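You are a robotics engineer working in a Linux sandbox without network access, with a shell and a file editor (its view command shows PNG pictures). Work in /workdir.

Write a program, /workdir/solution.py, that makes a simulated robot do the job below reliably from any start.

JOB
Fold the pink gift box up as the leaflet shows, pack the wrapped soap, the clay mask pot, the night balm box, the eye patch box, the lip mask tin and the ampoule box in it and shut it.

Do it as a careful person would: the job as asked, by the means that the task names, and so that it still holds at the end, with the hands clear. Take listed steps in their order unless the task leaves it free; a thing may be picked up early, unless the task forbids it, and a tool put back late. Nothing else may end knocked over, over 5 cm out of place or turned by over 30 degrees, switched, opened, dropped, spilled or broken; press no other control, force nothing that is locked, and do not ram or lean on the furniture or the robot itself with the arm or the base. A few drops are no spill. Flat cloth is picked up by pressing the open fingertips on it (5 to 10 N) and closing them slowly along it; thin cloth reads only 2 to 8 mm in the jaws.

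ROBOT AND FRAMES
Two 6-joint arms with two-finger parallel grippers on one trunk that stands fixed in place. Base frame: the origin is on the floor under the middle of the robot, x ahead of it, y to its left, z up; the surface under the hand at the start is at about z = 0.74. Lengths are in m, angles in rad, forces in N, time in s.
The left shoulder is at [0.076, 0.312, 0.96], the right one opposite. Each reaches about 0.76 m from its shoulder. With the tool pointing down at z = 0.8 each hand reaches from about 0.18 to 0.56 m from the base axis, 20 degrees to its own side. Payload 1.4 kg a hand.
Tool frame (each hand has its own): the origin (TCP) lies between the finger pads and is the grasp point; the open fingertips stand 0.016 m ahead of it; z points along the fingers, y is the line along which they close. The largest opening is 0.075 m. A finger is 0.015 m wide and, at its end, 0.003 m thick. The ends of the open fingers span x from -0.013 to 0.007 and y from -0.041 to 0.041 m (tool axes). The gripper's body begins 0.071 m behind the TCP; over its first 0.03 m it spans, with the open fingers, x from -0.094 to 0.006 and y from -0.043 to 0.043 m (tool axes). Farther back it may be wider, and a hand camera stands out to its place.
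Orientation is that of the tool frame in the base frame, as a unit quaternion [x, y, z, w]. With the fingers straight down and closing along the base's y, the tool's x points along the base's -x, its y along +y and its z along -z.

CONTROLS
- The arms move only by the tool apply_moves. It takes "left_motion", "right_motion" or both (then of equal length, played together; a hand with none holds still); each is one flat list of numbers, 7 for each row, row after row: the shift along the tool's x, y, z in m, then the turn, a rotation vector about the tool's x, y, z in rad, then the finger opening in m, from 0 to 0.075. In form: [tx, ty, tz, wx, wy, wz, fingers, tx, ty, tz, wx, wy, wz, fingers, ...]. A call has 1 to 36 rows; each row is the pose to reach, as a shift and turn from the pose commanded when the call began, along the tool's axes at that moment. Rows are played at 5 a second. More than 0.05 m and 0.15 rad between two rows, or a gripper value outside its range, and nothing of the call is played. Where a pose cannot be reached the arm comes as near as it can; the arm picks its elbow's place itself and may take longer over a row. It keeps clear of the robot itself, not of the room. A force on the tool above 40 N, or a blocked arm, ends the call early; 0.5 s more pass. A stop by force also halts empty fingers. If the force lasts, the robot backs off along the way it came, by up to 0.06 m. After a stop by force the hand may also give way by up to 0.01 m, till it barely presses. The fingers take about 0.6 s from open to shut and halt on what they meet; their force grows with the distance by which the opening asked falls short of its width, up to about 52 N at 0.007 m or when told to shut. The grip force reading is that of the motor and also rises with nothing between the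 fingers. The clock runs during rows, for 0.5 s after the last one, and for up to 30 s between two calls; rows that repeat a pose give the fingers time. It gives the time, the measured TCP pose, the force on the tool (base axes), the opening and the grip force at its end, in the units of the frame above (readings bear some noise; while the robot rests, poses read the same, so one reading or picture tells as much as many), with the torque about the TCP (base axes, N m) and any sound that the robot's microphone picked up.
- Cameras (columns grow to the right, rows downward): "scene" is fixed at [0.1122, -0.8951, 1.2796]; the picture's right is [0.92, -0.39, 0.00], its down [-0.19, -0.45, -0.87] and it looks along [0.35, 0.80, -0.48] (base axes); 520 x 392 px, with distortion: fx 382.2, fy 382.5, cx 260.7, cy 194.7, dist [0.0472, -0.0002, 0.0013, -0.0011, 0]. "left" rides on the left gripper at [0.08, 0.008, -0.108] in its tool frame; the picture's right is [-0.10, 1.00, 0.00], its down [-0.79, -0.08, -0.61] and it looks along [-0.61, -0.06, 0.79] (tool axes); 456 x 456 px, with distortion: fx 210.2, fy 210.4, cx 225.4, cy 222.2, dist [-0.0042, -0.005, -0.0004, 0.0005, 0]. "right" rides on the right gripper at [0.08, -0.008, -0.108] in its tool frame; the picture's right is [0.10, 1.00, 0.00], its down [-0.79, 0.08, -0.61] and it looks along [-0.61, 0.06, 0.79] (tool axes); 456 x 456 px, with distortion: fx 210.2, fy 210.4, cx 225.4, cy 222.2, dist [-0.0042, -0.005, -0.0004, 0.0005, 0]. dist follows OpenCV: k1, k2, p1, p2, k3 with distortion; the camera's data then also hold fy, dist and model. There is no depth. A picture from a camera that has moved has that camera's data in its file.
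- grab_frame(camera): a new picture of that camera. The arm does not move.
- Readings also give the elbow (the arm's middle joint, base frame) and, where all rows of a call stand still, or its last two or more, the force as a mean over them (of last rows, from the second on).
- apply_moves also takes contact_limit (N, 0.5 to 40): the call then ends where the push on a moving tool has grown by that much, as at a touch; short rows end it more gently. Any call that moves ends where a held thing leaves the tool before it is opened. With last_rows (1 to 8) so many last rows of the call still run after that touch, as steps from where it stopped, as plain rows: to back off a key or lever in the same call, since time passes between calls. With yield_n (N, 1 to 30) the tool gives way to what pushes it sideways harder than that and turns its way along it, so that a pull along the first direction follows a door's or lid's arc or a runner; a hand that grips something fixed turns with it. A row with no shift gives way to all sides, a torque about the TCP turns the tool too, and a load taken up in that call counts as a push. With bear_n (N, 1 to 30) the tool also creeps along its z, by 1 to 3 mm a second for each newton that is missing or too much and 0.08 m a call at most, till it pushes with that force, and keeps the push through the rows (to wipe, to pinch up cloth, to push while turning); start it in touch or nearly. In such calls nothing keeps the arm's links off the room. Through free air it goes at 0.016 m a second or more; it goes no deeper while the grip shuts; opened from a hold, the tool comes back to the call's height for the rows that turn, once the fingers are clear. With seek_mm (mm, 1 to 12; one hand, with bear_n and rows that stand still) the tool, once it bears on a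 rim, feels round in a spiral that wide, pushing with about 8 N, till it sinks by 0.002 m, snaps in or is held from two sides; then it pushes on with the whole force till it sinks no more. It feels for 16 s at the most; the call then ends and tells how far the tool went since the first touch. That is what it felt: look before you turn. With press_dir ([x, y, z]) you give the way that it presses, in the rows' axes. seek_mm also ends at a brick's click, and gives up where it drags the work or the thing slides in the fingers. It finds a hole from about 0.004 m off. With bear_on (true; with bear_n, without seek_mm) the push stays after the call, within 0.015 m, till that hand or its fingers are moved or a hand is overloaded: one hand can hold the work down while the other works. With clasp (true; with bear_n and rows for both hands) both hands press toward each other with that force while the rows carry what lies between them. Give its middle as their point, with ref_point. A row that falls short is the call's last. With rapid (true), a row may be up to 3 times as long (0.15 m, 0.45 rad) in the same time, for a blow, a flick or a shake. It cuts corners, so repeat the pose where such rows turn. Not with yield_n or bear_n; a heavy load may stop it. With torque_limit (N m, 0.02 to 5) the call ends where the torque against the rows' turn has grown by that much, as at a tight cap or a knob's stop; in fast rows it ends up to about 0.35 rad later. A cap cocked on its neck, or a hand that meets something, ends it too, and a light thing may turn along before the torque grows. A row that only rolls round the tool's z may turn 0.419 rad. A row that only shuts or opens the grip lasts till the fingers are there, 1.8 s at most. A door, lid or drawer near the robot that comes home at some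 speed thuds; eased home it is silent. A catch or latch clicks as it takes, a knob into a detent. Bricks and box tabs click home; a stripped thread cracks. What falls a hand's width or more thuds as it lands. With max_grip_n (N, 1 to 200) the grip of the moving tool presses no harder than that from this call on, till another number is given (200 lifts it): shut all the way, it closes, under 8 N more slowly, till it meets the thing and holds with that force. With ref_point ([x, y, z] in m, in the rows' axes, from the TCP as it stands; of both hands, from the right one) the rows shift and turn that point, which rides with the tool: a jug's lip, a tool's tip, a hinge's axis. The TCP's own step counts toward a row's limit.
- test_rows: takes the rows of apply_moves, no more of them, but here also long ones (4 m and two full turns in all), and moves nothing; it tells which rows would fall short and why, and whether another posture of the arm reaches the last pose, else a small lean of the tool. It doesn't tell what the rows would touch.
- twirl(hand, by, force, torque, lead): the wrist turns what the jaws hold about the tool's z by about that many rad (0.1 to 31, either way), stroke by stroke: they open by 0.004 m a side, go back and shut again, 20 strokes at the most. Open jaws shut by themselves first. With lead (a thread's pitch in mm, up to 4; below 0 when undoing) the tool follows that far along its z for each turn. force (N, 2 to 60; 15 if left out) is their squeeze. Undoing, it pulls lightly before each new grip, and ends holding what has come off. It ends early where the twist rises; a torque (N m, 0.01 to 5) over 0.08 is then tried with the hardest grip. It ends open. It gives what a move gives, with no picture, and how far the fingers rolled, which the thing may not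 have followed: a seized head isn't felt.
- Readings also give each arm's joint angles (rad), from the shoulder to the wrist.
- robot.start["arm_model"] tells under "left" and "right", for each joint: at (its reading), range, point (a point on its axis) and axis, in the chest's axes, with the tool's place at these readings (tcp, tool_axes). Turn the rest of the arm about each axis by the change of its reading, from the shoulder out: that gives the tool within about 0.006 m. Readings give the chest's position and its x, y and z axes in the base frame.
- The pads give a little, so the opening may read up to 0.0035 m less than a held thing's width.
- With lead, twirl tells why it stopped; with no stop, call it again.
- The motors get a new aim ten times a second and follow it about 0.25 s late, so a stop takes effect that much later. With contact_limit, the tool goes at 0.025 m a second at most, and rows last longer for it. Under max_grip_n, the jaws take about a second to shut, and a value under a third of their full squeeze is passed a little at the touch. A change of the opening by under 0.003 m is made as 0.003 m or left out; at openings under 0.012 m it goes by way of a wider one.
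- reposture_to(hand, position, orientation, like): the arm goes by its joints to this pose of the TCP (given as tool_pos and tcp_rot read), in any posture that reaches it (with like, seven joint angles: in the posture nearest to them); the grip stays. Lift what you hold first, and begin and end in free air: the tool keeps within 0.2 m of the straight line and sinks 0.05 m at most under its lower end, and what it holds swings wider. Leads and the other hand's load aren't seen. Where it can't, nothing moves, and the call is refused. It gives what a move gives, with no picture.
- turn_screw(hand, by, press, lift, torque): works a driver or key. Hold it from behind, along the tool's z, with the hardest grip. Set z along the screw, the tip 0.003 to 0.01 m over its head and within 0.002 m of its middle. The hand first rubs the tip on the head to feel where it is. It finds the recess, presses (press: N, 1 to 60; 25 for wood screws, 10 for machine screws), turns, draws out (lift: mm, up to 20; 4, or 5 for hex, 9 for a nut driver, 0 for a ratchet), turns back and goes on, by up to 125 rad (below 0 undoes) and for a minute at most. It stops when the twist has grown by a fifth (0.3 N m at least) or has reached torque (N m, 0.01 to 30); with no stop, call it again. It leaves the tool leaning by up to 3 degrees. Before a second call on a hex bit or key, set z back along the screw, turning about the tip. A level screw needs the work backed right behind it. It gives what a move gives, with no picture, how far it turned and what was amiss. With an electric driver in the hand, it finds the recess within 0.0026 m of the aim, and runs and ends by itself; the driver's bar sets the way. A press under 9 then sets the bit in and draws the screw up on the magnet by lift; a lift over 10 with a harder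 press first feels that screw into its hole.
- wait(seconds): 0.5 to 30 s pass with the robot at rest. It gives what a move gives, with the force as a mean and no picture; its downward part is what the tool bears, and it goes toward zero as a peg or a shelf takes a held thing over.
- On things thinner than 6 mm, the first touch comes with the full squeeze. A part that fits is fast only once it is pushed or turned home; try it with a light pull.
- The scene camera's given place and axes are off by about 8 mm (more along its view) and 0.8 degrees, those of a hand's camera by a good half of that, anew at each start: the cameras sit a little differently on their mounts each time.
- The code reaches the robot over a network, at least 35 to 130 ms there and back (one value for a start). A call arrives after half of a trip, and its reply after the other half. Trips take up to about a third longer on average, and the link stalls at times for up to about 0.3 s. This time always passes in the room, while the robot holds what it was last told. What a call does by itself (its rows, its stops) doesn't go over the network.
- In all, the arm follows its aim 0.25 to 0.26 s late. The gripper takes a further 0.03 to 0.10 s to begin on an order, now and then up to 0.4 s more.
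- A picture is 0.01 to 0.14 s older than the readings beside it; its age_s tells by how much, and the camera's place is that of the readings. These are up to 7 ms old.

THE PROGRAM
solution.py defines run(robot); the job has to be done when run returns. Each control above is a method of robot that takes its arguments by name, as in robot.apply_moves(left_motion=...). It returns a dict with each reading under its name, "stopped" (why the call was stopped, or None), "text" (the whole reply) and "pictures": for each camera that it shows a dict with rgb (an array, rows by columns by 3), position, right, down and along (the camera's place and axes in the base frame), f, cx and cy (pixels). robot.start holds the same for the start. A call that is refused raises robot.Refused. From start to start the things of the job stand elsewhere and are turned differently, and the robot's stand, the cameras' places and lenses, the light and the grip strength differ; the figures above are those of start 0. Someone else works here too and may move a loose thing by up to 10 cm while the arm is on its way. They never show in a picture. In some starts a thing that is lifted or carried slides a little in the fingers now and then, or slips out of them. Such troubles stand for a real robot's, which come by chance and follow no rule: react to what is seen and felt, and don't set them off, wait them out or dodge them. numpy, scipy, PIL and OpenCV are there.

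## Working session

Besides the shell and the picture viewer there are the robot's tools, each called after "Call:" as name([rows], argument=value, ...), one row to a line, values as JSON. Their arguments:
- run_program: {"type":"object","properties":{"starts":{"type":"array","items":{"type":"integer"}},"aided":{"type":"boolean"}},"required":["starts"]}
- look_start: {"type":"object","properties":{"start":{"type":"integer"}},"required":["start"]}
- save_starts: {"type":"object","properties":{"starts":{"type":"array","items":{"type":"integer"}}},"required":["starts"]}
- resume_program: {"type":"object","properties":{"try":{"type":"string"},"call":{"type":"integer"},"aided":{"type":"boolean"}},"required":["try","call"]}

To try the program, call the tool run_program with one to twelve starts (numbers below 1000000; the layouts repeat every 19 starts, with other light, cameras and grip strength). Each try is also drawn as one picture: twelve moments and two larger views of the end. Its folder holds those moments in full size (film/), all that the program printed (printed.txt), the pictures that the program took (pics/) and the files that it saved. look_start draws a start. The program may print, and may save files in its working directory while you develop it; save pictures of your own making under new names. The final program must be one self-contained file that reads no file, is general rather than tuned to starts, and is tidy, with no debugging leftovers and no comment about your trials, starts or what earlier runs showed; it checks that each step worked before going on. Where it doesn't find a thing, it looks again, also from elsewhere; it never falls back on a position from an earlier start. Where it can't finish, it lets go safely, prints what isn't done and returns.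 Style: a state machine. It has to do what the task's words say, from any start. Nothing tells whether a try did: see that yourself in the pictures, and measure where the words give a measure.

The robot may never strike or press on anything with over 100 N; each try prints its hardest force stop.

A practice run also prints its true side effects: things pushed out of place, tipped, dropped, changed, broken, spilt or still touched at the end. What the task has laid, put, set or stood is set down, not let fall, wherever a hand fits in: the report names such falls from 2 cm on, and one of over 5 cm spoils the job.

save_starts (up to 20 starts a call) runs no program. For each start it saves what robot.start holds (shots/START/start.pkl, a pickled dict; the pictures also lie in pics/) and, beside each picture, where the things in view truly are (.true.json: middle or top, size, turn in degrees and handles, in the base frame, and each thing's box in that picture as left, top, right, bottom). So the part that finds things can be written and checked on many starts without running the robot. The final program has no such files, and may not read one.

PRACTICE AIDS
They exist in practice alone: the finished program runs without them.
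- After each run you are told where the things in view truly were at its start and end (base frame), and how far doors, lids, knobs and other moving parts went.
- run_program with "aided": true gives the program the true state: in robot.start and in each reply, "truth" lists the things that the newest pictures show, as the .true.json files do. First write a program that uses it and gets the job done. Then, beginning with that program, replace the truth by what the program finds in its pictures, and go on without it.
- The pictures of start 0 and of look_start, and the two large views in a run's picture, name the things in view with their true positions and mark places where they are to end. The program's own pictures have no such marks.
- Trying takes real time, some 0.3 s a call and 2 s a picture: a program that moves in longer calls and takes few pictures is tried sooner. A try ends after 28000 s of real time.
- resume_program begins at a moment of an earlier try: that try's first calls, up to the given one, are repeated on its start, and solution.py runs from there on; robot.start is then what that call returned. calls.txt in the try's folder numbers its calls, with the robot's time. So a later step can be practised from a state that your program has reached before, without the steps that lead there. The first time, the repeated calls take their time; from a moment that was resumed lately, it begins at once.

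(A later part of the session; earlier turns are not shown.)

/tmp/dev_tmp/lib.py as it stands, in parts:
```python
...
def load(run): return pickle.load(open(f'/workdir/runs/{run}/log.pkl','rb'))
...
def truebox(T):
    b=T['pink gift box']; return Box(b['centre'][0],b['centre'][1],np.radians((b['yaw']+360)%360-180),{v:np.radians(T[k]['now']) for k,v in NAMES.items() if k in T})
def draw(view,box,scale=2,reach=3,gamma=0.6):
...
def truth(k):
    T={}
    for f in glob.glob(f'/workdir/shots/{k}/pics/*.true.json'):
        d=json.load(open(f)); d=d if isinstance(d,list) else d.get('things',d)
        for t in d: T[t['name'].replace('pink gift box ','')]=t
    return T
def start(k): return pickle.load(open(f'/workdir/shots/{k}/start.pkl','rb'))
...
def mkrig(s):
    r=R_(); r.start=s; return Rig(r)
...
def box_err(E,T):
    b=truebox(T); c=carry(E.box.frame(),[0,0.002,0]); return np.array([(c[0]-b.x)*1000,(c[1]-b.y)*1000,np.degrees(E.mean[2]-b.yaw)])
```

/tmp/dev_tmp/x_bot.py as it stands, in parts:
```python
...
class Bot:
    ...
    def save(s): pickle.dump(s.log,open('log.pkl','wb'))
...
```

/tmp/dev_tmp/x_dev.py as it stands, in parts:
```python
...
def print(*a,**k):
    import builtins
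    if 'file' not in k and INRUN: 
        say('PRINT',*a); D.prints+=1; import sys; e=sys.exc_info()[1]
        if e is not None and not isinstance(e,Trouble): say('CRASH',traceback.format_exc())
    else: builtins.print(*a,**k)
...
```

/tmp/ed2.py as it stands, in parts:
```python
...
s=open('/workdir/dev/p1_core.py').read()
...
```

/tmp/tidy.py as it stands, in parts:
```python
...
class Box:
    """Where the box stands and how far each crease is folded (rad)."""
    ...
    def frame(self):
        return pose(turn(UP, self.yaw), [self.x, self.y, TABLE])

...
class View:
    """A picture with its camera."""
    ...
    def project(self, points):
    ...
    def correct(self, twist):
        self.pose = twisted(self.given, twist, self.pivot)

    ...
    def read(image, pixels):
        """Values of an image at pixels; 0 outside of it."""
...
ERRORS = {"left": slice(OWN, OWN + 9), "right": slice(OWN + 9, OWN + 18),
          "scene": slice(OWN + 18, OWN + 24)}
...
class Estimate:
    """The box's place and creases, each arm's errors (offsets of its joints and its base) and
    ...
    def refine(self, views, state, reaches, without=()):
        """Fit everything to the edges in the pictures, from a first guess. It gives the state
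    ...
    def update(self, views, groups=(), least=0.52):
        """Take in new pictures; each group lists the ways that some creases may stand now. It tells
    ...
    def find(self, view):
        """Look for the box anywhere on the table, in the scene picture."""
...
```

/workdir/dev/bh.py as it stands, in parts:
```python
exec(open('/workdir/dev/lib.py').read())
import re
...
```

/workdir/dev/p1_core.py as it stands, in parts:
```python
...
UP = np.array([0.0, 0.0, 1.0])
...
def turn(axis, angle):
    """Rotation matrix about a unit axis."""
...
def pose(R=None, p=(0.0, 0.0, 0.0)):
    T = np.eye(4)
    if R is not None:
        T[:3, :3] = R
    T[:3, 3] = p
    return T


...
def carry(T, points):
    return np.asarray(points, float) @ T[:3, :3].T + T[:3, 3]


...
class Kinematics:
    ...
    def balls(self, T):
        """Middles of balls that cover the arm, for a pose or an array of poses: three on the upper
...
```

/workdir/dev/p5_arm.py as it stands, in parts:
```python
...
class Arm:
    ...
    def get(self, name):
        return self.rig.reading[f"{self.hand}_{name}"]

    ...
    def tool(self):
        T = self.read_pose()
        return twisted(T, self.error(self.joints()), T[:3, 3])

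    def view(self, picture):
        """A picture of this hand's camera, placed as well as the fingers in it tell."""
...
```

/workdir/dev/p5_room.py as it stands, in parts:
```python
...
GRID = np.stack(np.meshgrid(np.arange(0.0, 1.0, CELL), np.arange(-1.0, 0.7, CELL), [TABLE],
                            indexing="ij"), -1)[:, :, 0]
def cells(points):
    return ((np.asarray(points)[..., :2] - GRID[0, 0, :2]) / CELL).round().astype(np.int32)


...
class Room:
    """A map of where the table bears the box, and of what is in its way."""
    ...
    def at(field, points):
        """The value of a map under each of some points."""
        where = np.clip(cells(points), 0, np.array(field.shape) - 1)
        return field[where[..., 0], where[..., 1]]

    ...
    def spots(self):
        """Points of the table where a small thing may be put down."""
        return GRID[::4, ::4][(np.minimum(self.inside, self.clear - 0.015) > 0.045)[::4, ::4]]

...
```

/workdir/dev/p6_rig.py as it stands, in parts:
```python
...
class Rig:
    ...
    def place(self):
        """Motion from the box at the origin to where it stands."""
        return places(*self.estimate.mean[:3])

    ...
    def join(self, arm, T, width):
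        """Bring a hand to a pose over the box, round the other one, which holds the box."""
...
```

View /tmp/a.png

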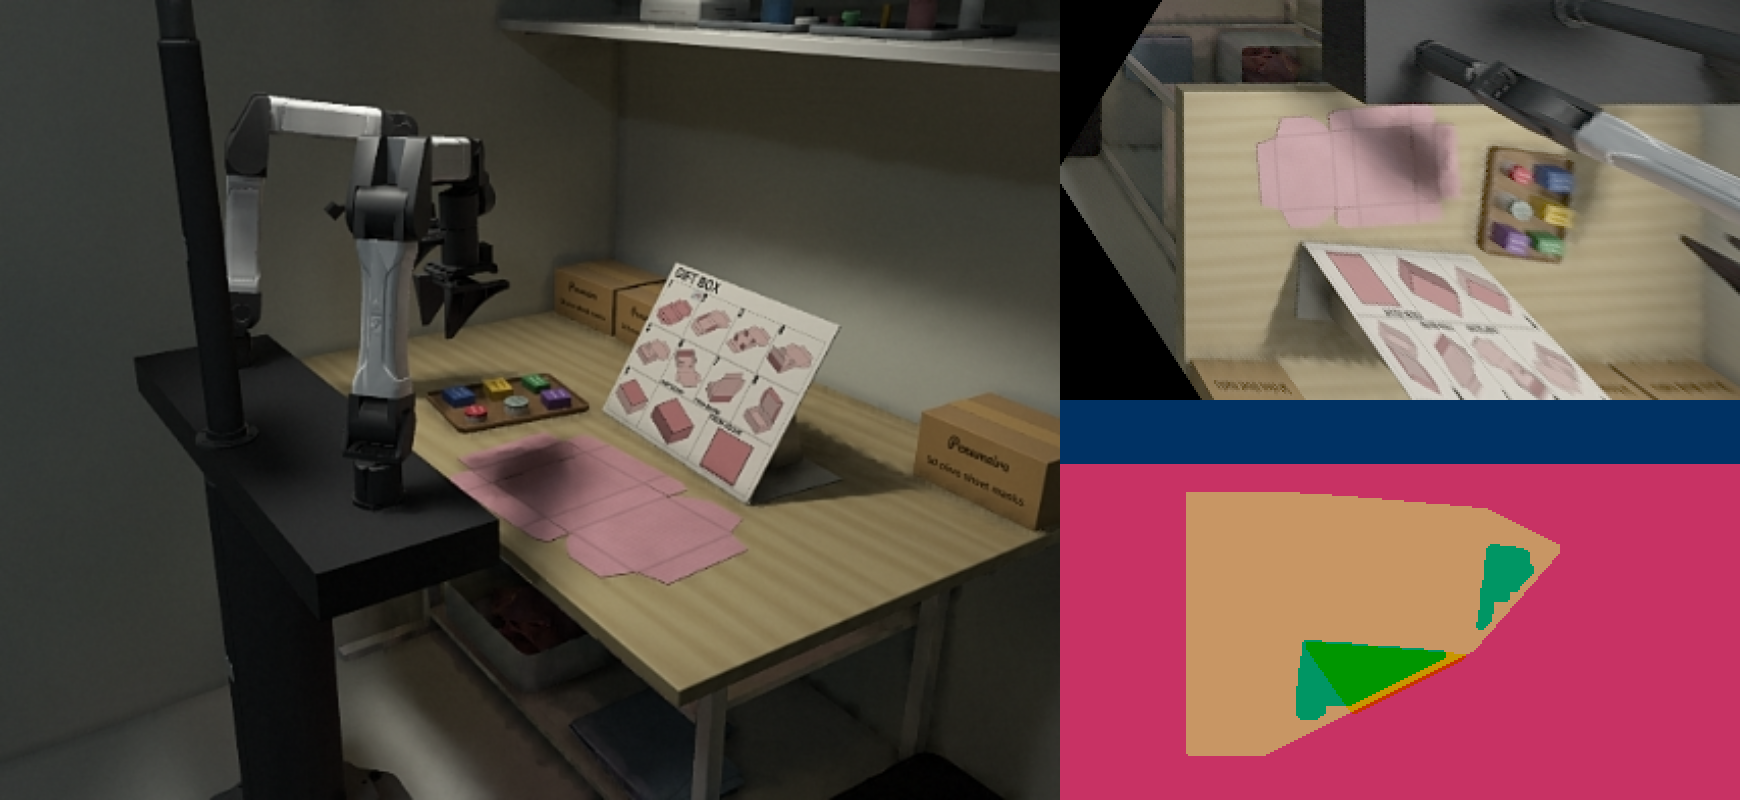

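Call:
save_starts(starts=[1000,1001,1002,1003,1004,1005,1006,1007,1008,1009,1010,1011,1012,1013,1014,1015,1016,1017,1018,1019])

```text
shots/1000: start.pkl, pics/000_scene.true.json, pics/000_right.true.json, pics/000_left.true.json
shots/1001: start.pkl, pics/000_scene.true.json, pics/000_right.true.json, pics/000_left.true.json
shots/1002: start.pkl, pics/000_scene.true.json, pics/000_right.true.json, pics/000_left.true.json
shots/1003: start.pkl, pics/000_scene.true.json, pics/000_right.true.json, pics/000_left.true.json
shots/1004: start.pkl, pics/000_scene.true.json, pics/000_right.true.json, pics/000_left.true.json
shots/1005: start.pkl, pics/000_scene.true.json, pics/000_right.true.json, pics/000_left.true.json
shots/1006: start.pkl, pics/000_scene.true.json, pics/000_right.true.json, pics/000_left.true.json
shots/1007: start.pkl, pics/000_scene.true.json, pics/000_right.true.json, pics/000_left.true.json
shots/1008: start.pkl, pics/000_scene.true.json, pics/000_right.true.json, pics/000_left.true.json
shots/1009: start.pkl, pics/000_scene.true.json, pics/000_right.true.json, pics/000_left.true.json
shots/1010: start.pkl, pics/000_scene.true.json, pics/000_right.true.json, pics/000_left.true.json
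shots/1011: start.pkl, pics/000_scene.true.json, pics/000_right.true.json, pics/000_left.true.json
shots/1012: start.pkl, pics/000_scene.true.json, pics/000_right.true.json, pics/000_left.true.json
shots/1013: start.pkl, pics/000_scene.true.json, pics/000_right.true.json, pics/000_left.true.json
shots/1014: start.pkl, pics/000_scene.true.json, pics/000_right.true.json, pics/000_left.true.json
shots/1015: start.pkl, pics/000_scene.true.json, pics/000_right.true.json, pics/000_left.true.json
shots/1016: start.pkl, pics/000_scene.true.json, pics/000_right.true.json, pics/000_left.true.json
shots/1017: start.pkl, pics/000_scene.true.json, pics/000_right.true.json, pics/000_left.true.json
shots/1018: start.pkl, pics/000_scene.true.json, pics/000_right.true.json, pics/000_left.true.json
shots/1019: start.pkl, pics/000_scene.true.json, pics/000_right.true.json, pics/000_left.true.json
```

```bash
cd /workdir; cat > /tmp/inside.py <<'E'
# for each run: the hand picture from over the box that shows the goods just before shutting, and the last one
import json,glob,re,sys,numpy as np,cv2
from PIL import Image
ims=[]
for R in sorted(glob.glob('/workdir/runs/%s_start*'%sys.argv[1]),key=lambda s:int(s.split('start')[-1])):
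    fs=sorted((f for f in glob.glob(R+'/pics/*.png') if 'scene' not in f),key=lambda f:int(f.split('/')[-1].split('_')[0]))
    def rich(f):
        a=np.log(cv2.GaussianBlur(np.array(Image.open(f).convert('RGB')).astype(np.float32),(0,0),1.5)+4); t=a[...,::2]-a[...,1:2]
        return sum(min(((np.hypot(*(t-c).transpose(2,0,1))<0.2)&(a.mean(2)>3)).sum(),300) for c in ((0.95,0.08),(-0.32,0.45),(0.21,-1.05),(0.28,0.45),(-0.45,-0.45)))
    tail=fs[-9:]; sc=[rich(f) for f in tail]; best=max(range(len(tail)),key=lambda k:(min(sc[k],1300),k))
    o=[]
    for f in (tail[best],fs[-1]):
        a=np.array(Image.open(f).convert('RGB'))[:300,40:416]; a=(255*(a/255)**0.75).astype(np.uint8); a=cv2.resize(a,(282,225)); cv2.putText(a,R.split('start')[-1]+' '+f.split('/')[-1][:-4],(3,15),0,0.5,(255,255,0),1); o.append(a)
    ims.append(np.hstack(o))
while len(ims)%3: ims.append(0*ims[0])
Image.fromarray(np.vstack([np.hstack(ims[r:r+3]) for r in range(0,len(ims),3)])).save('/tmp/a.png')
E
python3 /tmp/inside.py 081
```

```text
(no output)
```

View /tmp/a.png

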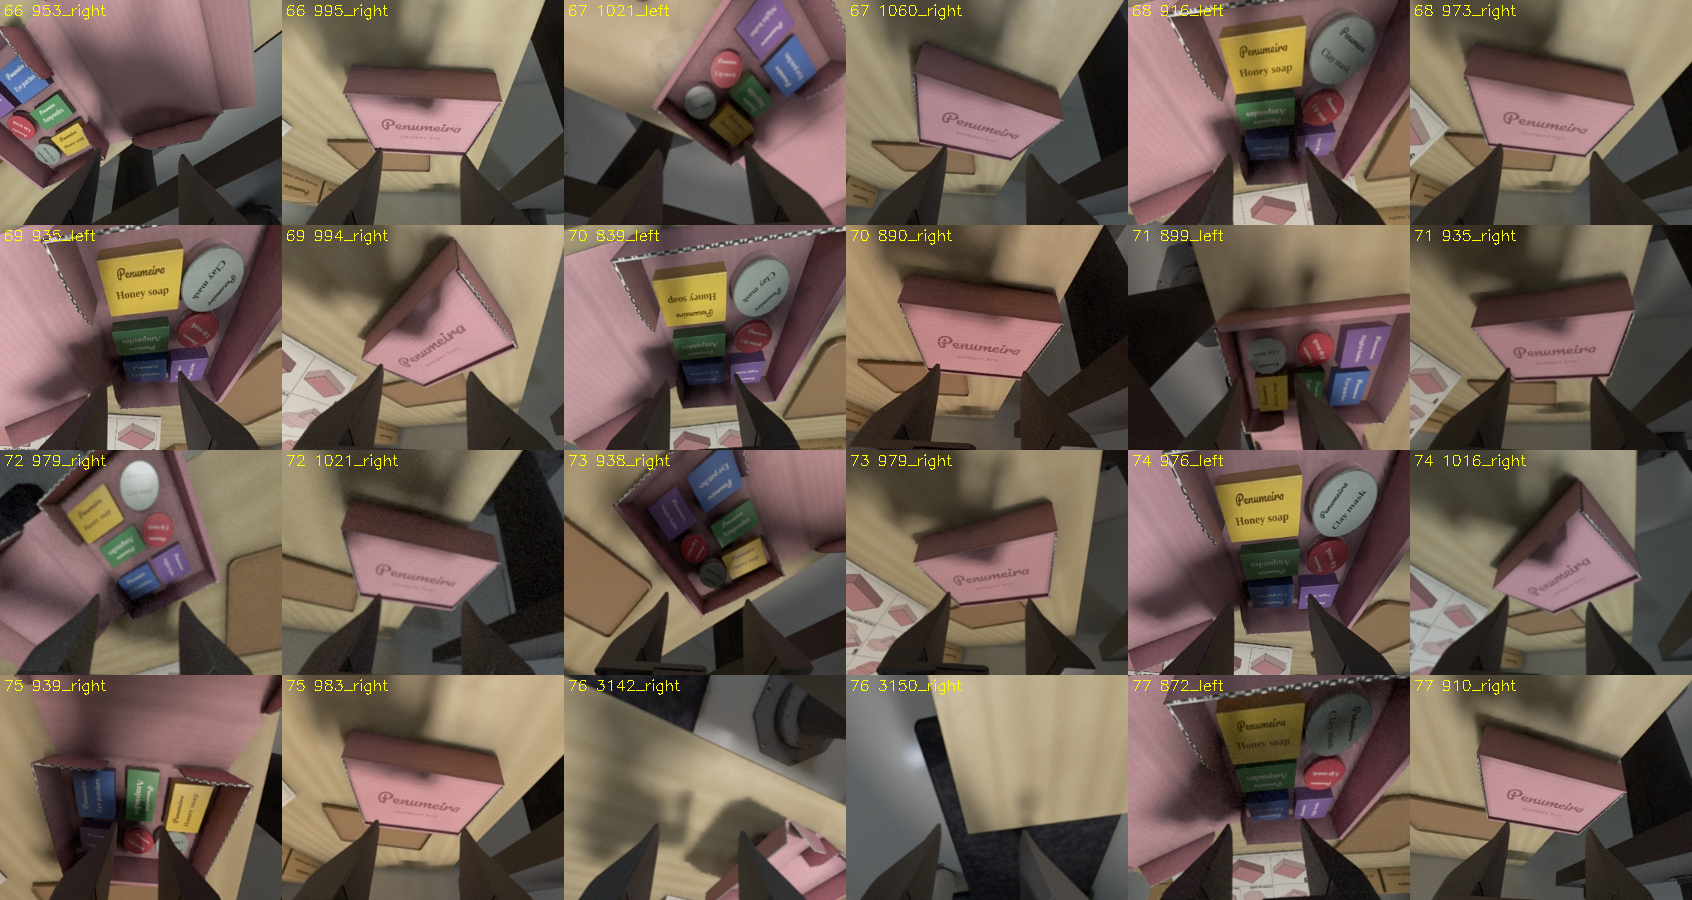

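Call:
save_starts(starts=[1020,1021,1022,1023,1024,1025,1026,1027,1028,1029,1030,1031,1032,1033,1034,1035,1036,1037,1038,1039])

```text
shots/1020: start.pkl, pics/000_scene.true.json, pics/000_right.true.json, pics/000_left.true.json
shots/1021: start.pkl, pics/000_scene.true.json, pics/000_right.true.json, pics/000_left.true.json
shots/1022: start.pkl, pics/000_scene.true.json, pics/000_right.true.json, pics/000_left.true.json
shots/1023: start.pkl, pics/000_scene.true.json, pics/000_right.true.json, pics/000_left.true.json
shots/1024: start.pkl, pics/000_scene.true.json, pics/000_right.true.json, pics/000_left.true.json
shots/1025: start.pkl, pics/000_scene.true.json, pics/000_right.true.json, pics/000_left.true.json
shots/1026: start.pkl, pics/000_scene.true.json, pics/000_right.true.json, pics/000_left.true.json
shots/1027: start.pkl, pics/000_scene.true.json, pics/000_right.true.json, pics/000_left.true.json
shots/1028: start.pkl, pics/000_scene.true.json, pics/000_right.true.json, pics/000_left.true.json
shots/1029: start.pkl, pics/000_scene.true.json, pics/000_right.true.json, pics/000_left.true.json
shots/1030: start.pkl, pics/000_scene.true.json, pics/000_right.true.json, pics/000_left.true.json
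shots/1031: start.pkl, pics/000_scene.true.json, pics/000_right.true.json, pics/000_left.true.json
shots/1032: start.pkl, pics/000_scene.true.json, pics/000_right.true.json, pics/000_left.true.json
shots/1033: start.pkl, pics/000_scene.true.json, pics/000_right.true.json, pics/000_left.true.json
shots/1034: start.pkl, pics/000_scene.true.json, pics/000_right.true.json, pics/000_left.true.json
shots/1035: start.pkl, pics/000_scene.true.json, pics/000_right.true.json, pics/000_left.true.json
shots/1036: start.pkl, pics/000_scene.true.json, pics/000_right.true.json, pics/000_left.true.json
shots/1037: start.pkl, pics/000_scene.true.json, pics/000_right.true.json, pics/000_left.true.json
shots/1038: start.pkl, pics/000_scene.true.json, pics/000_right.true.json, pics/000_left.true.json
shots/1039: start.pkl, pics/000_scene.true.json, pics/000_right.true.json, pics/000_left.true.json
```

Call:
save_starts(starts=[1040,1041,1042,1043,1044,1045,1046,1047,1048,1049,1050,1051,1052,1053,1054,1055,1056,1057,1058,1059])

```text
shots/1040: start.pkl, pics/000_scene.true.json, pics/000_right.true.json, pics/000_left.true.json
shots/1041: start.pkl, pics/000_scene.true.json, pics/000_right.true.json, pics/000_left.true.json
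shots/1042: start.pkl, pics/000_scene.true.json, pics/000_right.true.json, pics/000_left.true.json
shots/1043: start.pkl, pics/000_scene.true.json, pics/000_right.true.json, pics/000_left.true.json
shots/1044: start.pkl, pics/000_scene.true.json, pics/000_right.true.json, pics/000_left.true.json
shots/1045: start.pkl, pics/000_scene.true.json, pics/000_right.true.json, pics/000_left.true.json
shots/1046: start.pkl, pics/000_scene.true.json, pics/000_right.true.json, pics/000_left.true.json
shots/1047: start.pkl, pics/000_scene.true.json, pics/000_right.true.json, pics/000_left.true.json
shots/1048: start.pkl, pics/000_scene.true.json, pics/000_right.true.json, pics/000_left.true.json
shots/1049: start.pkl, pics/000_scene.true.json, pics/000_right.true.json, pics/000_left.true.json
shots/1050: start.pkl, pics/000_scene.true.json, pics/000_right.true.json, pics/000_left.true.json
shots/1051: start.pkl, pics/000_scene.true.json, pics/000_right.true.json, pics/000_left.true.json
shots/1052: start.pkl, pics/000_scene.true.json, pics/000_right.true.json, pics/000_left.true.json
shots/1053: start.pkl, pics/000_scene.true.json, pics/000_right.true.json, pics/000_left.true.json
shots/1054: start.pkl, pics/000_scene.true.json, pics/000_right.true.json, pics/000_left.true.json
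shots/1055: start.pkl, pics/000_scene.true.json, pics/000_right.true.json, pics/000_left.true.json
shots/1056: start.pkl, pics/000_scene.true.json, pics/000_right.true.json, pics/000_left.true.json
shots/1057: start.pkl, pics/000_scene.true.json, pics/000_right.true.json, pics/000_left.true.json
shots/1058: start.pkl, pics/000_scene.true.json, pics/000_right.true.json, pics/000_left.true.json
shots/1059: start.pkl, pics/000_scene.true.json, pics/000_right.true.json, pics/000_left.true.json
```

Call:
save_starts(starts=[1060,1061,1062,1063,1064,1065,1066,1067,1068,1069,1070,1071,1072,1073,1074,1075,1076,1077,1078,76])

```text
shots/1060: start.pkl, pics/000_scene.true.json, pics/000_right.true.json, pics/000_left.true.json
shots/1061: start.pkl, pics/000_scene.true.json, pics/000_right.true.json, pics/000_left.true.json
shots/1062: start.pkl, pics/000_scene.true.json, pics/000_right.true.json, pics/000_left.true.json
shots/1063: start.pkl, pics/000_scene.true.json, pics/000_right.true.json, pics/000_left.true.json
shots/1064: start.pkl, pics/000_scene.true.json, pics/000_right.true.json, pics/000_left.true.json
shots/1065: start.pkl, pics/000_scene.true.json, pics/000_right.true.json, pics/000_left.true.json
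shots/1066: start.pkl, pics/000_scene.true.json, pics/000_right.true.json, pics/000_left.true.json
shots/1067: start.pkl, pics/000_scene.true.json, pics/000_right.true.json, pics/000_left.true.json
shots/1068: start.pkl, pics/000_scene.true.json, pics/000_right.true.json, pics/000_left.true.json
shots/1069: start.pkl, pics/000_scene.true.json, pics/000_right.true.json, pics/000_left.true.json
shots/1070: start.pkl, pics/000_scene.true.json, pics/000_right.true.json, pics/000_left.true.json
shots/1071: start.pkl, pics/000_scene.true.json, pics/000_right.true.json, pics/000_left.true.json
shots/1072: start.pkl, pics/000_scene.true.json, pics/000_right.true.json, pics/000_left.true.json
shots/1073: start.pkl, pics/000_scene.true.json, pics/000_right.true.json, pics/000_left.true.json
shots/1074: start.pkl, pics/000_scene.true.json, pics/000_right.true.json, pics/000_left.true.json
shots/1075: start.pkl, pics/000_scene.true.json, pics/000_right.true.json, pics/000_left.true.json
shots/1076: start.pkl, pics/000_scene.true.json, pics/000_right.true.json, pics/000_left.true.json
shots/1077: start.pkl, pics/000_scene.true.json, pics/000_right.true.json, pics/000_left.true.json
shots/1078: start.pkl, pics/000_scene.true.json, pics/000_right.true.json, pics/000_left.true.json
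shots/76: start.pkl, pics/000_scene.true.json, pics/000_right.true.json, pics/000_left.true.json
```

```bash
cd /workdir; cat > /tmp/prep2.py <<'E'
exec(open('/workdir/dev/lib.py').read())
out={}
for k in eval(sys.argv[1]):
    s=start(k); T=truth(k); rig=mkrig(s); p=s['pictures']['scene']; rig.picture=lambda c: p
    v=rig.view('scene'); E=rig.estimate; ok=E.find(v); ok2=E.update([v]); b=truebox(T) if 'pink gift box' in T else None
    e=box_err(E,T) if b else None
    if not(ok and ok2) or e is None or np.abs(e).max()>45: print(k,'FIND',ok,ok2,round(E.agreement,2),e)
    if b:
        c=carry(b.frame(),[0,-0.002,0]); rig.estimate=E=Estimate(); E.place(Box(c[0],c[1],b.yaw),0.002); v.correct(np.zeros(6))
        st=E.refine([v],E.mean.copy(),(24,17,12,8,5,4,3))[0]; E.mean=st[:len(E.mean)]
    v.correct(E.mean[ERRORS['scene']]); out[k]=(p,v.pose,tuple(E.mean[:3]))
pickle.dump(out,open(sys.argv[2],'wb'))
E
(python3 /tmp/prep2.py "[76]+list(range(1000,1040))" /tmp/pa.pkl & python3 /tmp/prep2.py "list(range(19))+list(range(1040,1079))" /tmp/pb.pkl; wait)
cat > /tmp/rooms.py <<'E'
exec(open('/workdir/dev/lib.py').read())
P=pickle.load(open('/tmp/pa.pkl','rb'))|pickle.load(open('/tmp/pb.pkl','rb')); TR={}
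for k in sorted(P):
    t=[v for x,v in truth(k).items() if 'tray' in x]
    if t: TR[k%19]=t[0]
rows=[]
for k in sorted(P,key=lambda k:(k%19,k)):
    p,T,b=P[k]; rig=mkrig(start(k)); rig.picture=lambda c: p; v=rig.view('scene'); v.pose=T; R=Room(v,Box(*b))
    ins=R.inside>0; xs=GRID[:,0,0]; ys=GRID[0,:,1]; near=[xs[ins[:,cells([0,y])[1]]].min() if ins[:,cells([0,y])[1]].any() else 9 for y in (-0.45,-0.2,0.1)]
    t=TR.get(k%19); ti=tc=np.nan
    if t:
        c=np.array([[1,1,0],[-1,1,0],[-1,-1,0],[1,-1,0]])*np.array(t['size'])/2
        o=carry(pose(turn(UP,math.radians(t['yaw'])),t['centre']),np.linspace(c,np.roll(c,1,0),12).reshape(-1,3)); ti=R.at(R.inside,o).min(); tc=R.at(R.clear,o[o[:,1]<t['centre'][1]]).max()
    lf=R.leaflet==0
    rows.append([k,k%19,*np.array(near)*1000,ys[ins.any(0)].min()*1000,ys[ins.any(0)].max()*1000,ti*1000,tc*1000,xs[lf.any(1)].min()*1000 if lf.any() else 0,ys[lf.any(0)].min()*1000 if lf.any() else 0,ys[lf.any(0)].max()*1000 if lf.any() else 0,len(R.spots())])
A=np.array(rows); np.save('/tmp/rooms.npy',A)
names='k lay x-.45 x-.2 x.1 ymin ymax trayin trayclear leafx leafy0 leafy1 spots'.split()
print(names); print('median',np.nanmedian(A,0).round())
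for r in A:
    m=np.nanmedian(A[A[:,1]==r[1]],0); d=np.abs(r-m)
    bad=[f'{n}={x:.0f}({y:.0f})' for n,x,y,dd,lim in zip(names,r,m,d,[1e9,1,20,20,25,40,250,1e9,1e9,25,50,60,1e9]) if dd>lim]+(['trayin=%.0f'%r[7]] if r[7]<20 else [])+(['trayclear=%.0f'%r[8]] if r[8]>15 else [])
    if bad: print(int(r[0]),int(r[1]),' '.join(bad))
E
python3 /tmp/rooms.py
```

```text
['k', 'lay', 'x-.45', 'x-.2', 'x.1', 'ymin', 'ymax', 'trayin', 'trayclear', 'leafx', 'leafy0', 'leafy1', 'spots']
median [1029.    9.  245.  245.  245. -695.  585.  130.    9.  625. -415.   55.  795.]
76 0 x.1=305(245) ymax=235(580) trayin=-5 trayclear=93
1045 0 x.1=340(245) ymax=125(580) leafy1=-15(58) trayin=-5 trayclear=154
1046 1 trayclear=20
1065 1 ymin=-560(-640)
2 2 trayclear=22
1067 3 leafy1=65(5)
1030 4 x-.2=285(245) x.1=315(245)
1012 5 x.1=320(275) trayin=-5
1031 5 x.1=245(275)
1050 5 x-.2=275(250) x.1=315(275) trayin=-5
1069 5 trayclear=16
6 6 trayclear=17
1070 6 trayclear=16
1014 7 x.1=285(250)
1071 7 x.1=350(250) ymax=115(535) trayin=-5 trayclear=120
1016 9 x-.2=300(245) x.1=415(245) ymin=-680(-745) trayin=-5 trayclear=38
1074 10 trayclear=16
1018 11 ymin=-640(-680) leafy1=145(85)
1000 12 ymin=-580(-645)
1076 12 x.1=275(245)
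13 13 trayclear=16
1001 13 x.1=365(288) trayin=-5
1020 13 x.1=240(288)
1077 13 x.1=250(288) leafy1=105(43)
1021 14 ymin=-550(-595)
1060 15 x.1=9000(340) ymax=95(585)
16 16 x.1=245(275)
18 18 x-.2=225(195) x.1=255(195)
1025 18 x-.2=220(195) x.1=245(195)/tmp/rooms.py:20: RuntimeWarning: All-NaN slice encountered
  m=np.nanmedian(A[A[:,1]==r[1]],0); d=np.abs(r-m)
```

```bash
cd /workdir; cat > /tmp/roomv.py <<'E'
exec(open('/workdir/dev/lib.py').read())
from PIL import Image
P=pickle.load(open('/tmp/pa.pkl','rb'))|pickle.load(open('/tmp/pb.pkl','rb')); ims=[]
for k in eval(sys.argv[1]):
    p,T,b=P[k]; rig=mkrig(start(k)); rig.picture=lambda c: p; v=rig.view('scene'); v.pose=T; R=Room(v,Box(*b))
    px=v.project(GRID); top=np.dstack([v.read(v.rgb[...,c].astype(np.float32),px) for c in range(3)]); top=(255*(top/255)**0.6).astype(np.uint8)
    top[v.read(v.free,px)<0.5,2]//=2
    top=cv2.resize(top,None,fx=1.5,fy=1.5)
    for m,c in ((R.inside>0,(0,255,0)),(R.clear<=0,(255,0,0)),(R.leaflet<=0,(0,0,255))):
        cs=cv2.findContours(cv2.resize(m.astype(np.uint8),None,fx=1.5,fy=1.5,interpolation=0),cv2.RETR_LIST,1)[0]; cv2.drawContours(top,cs,-1,c,1)
    cv2.putText(top,str(k),(3,15),0,0.5,(255,255,0),1); ims.append(top)
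while len(ims)%3: ims.append(0*ims[0])
Image.fromarray(np.vstack([np.hstack(ims[r:r+3]) for r in range(0,len(ims),3)])).save('/tmp/a.png')
E
python3 /tmp/roomv.py "[1045,1012,1050,1071,1016,1001,1060,1030,18]"
```

```text
(no output)
```

View /tmp/a.png

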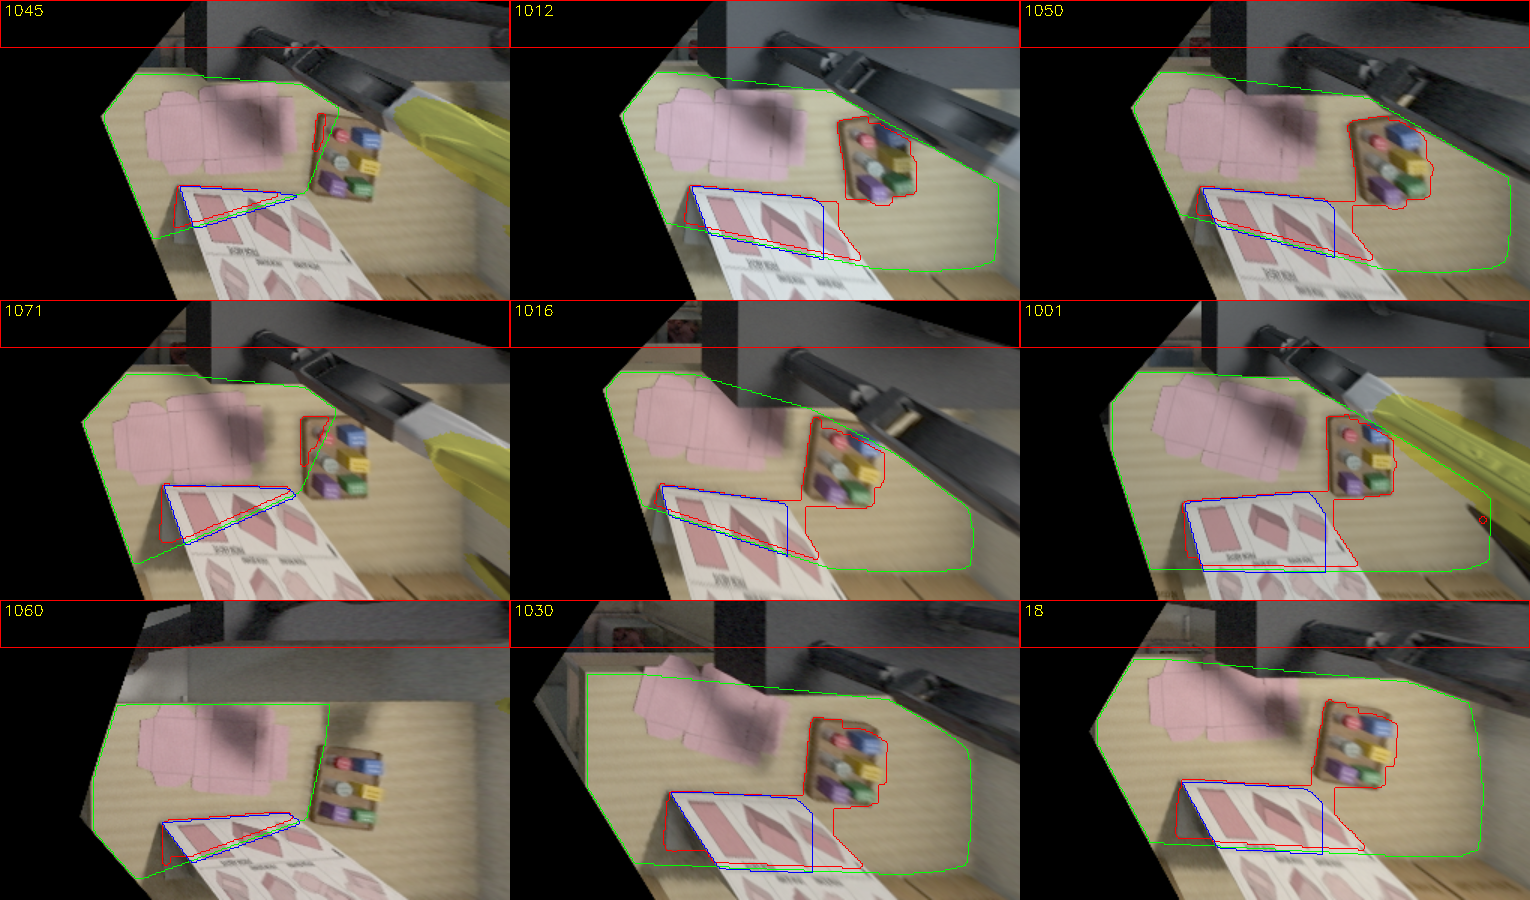

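```bash
cd /workdir; sed -n '/^class Kinematics/,$p' dev/p1_core.py | sed -n '1,25p;/def balls/,$p'; cat > /tmp/pl.py <<'E'
exec(open('/workdir/dev/lib.py').read())
from PIL import Image
P=pickle.load(open('/tmp/pa.pkl','rb'))|pickle.load(open('/tmp/pb.pkl','rb')); ims=[]
X,Y,Z0,Z1=eval(sys.argv[1])
for k in (76,1016,1045,1030,1060,2):
    p,T,b=P[k]; rig=mkrig(start(k)); v=View(p); v.pose=T
    im=cv2.resize((255*(v.rgb/255)**0.5).astype(np.uint8),None,fx=1.5,fy=1.5)
    def line(a,b,c=(255,255,0)):
        q=(v.project(np.linspace(a,b,20))*1.5).round().astype(np.int32); cv2.polylines(im,[q],False,c,1)
    for z in (Z0,Z1): line([X,-Y,z],[X,Y,z]); line([-0.1,-Y,z],[X,-Y,z])
    line([X,-Y,Z0],[X,-Y,Z1])
    for a in rig.arms.values():
        base=a.kin.base; el=np.array(a.get('elbow')); line(base,el,(0,255,0)); line(base,[*base[:2],Z1],(0,255,0))
        for q in (base,el):
            c=v.project(q)*1.5; r=0.05*v.focal[0]*1.5/np.linalg.norm(q-T[:3,3]); cv2.circle(im,tuple(int(x) for x in c),int(r),(0,255,0),1)
    ims.append(im[:520,:520])
print(base,el,a.kin.balls(a.tool()))
Image.fromarray(np.vstack([np.hstack(ims[r:r+3]) for r in range(0,len(ims),3)])).save('/tmp/a.png')
E
python3 /tmp/pl.py "0.16,0.42,0.78,0.83"
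```

```text
class Kinematics:
    """Forward and inverse kinematics of one arm, from the robot's own arm model."""
    JOINTS = [0, 1, 3, 4, 5, 6]
    SQUARE = np.radians([0, 0, 90, 90, 90, 0])      # upper arm up, forearm ahead, fingers down

    def __init__(self, start, hand):
        model = start["arm_model"][hand]
        chest = np.array(start["chest position"])
        self.q0 = np.array(model["at"])[self.JOINTS]
        self.range = np.array(model["range"])[self.JOINTS]
        self.point = np.array(model["point"])[self.JOINTS] + chest
        self.axis = np.array([unit(model["axis"][j]) for j in self.JOINTS])
        R = Rotation.from_matrix(np.array(model["tool_axes"]).T).as_matrix()
        self.home = pose(R, np.array(model["tcp"]) + chest)
        tool, axis, point = self.chain(self.SQUARE)
        self.sense = np.sign(axis.sum(1)) * [1, 1, 1, 1, -1, -1]    # the arms mirror each other
        wrist = np.r_[point[5, :2], point[4, 2]]
        self.base, self.wrist = point[0] * [1, 1, 0], carry(inverse(tool), wrist)
        flat = (np.vstack([point[1:4], wrist]) - self.base) @ [1j, 0, 1]
        self.shoulder, self.links = flat[0], np.diff(flat)     # as z + ix in the arm's plane

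    def chain(self, q):
        """Tool pose, and the axis and a point of each joint."""
        R, t = np.eye(3), np.zeros(3)
        axis, point = np.empty((6, 3)), np.empty((6, 3))
    def balls(self, T):
        """Middles of balls that cover the arm, for a pose or an array of poses: three on the upper
        arm, three on the forearm, two on the wrist, the fingers, the palm's ends and the camera."""
        T = np.asarray(T)
        heading, *bends = np.moveaxis(((self.solve(T) - self.SQUARE) * self.sense)[..., :4], -1, 0)
        links = np.exp(1j * np.cumsum(np.stack(bends, -1), -1)) * self.links
        motor = 1 + (-0.009 + 0.077j) / self.links[2]
        flat = self.shoulder + links @ np.array([[0.33, 0.66, 1, 1, 1, 1, 1, 1],
                                                 [0, 0, 0, 0.3, 0.65, 1, 1, 1],
                                                 [0, 0, 0, 0, 0, 0, 1, motor]])
        arm = self.base + np.stack([flat.imag * np.cos(heading)[..., None],
                                    flat.imag * np.sin(heading)[..., None], flat.real], -1)
        hand = np.array([[-0.005, 0.03, -0.015, 1], [-0.005, -0.03, -0.015, 1],
                         [-0.06, 0.035, -0.08, 1], [-0.06, -0.035, -0.08, 1], [0.075, 0, -0.12, 1]])
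        return np.concatenate([arm, hand @ T[..., :3, :].swapaxes(-1, -2)], -2)
[ 0.06 -0.3   0.  ] [ 0.136 -0.223  1.209] [[ 0.095 -0.265  1.042]
 [ 0.115 -0.245  1.124]
 [ 0.136 -0.223  1.209]
 [ 0.189 -0.17   1.22 ]
 [ 0.251 -0.109  1.233]
 [ 0.313 -0.047  1.246]
 [ 0.313 -0.047  1.172]
 [ 0.368  0.008  1.163]
 [ 0.274 -0.015  1.021]
 [ 0.275 -0.075  1.02 ]
 [ 0.329 -0.011  1.086]
 [ 0.33  -0.08   1.085]
 [ 0.194 -0.047  1.125]]
```

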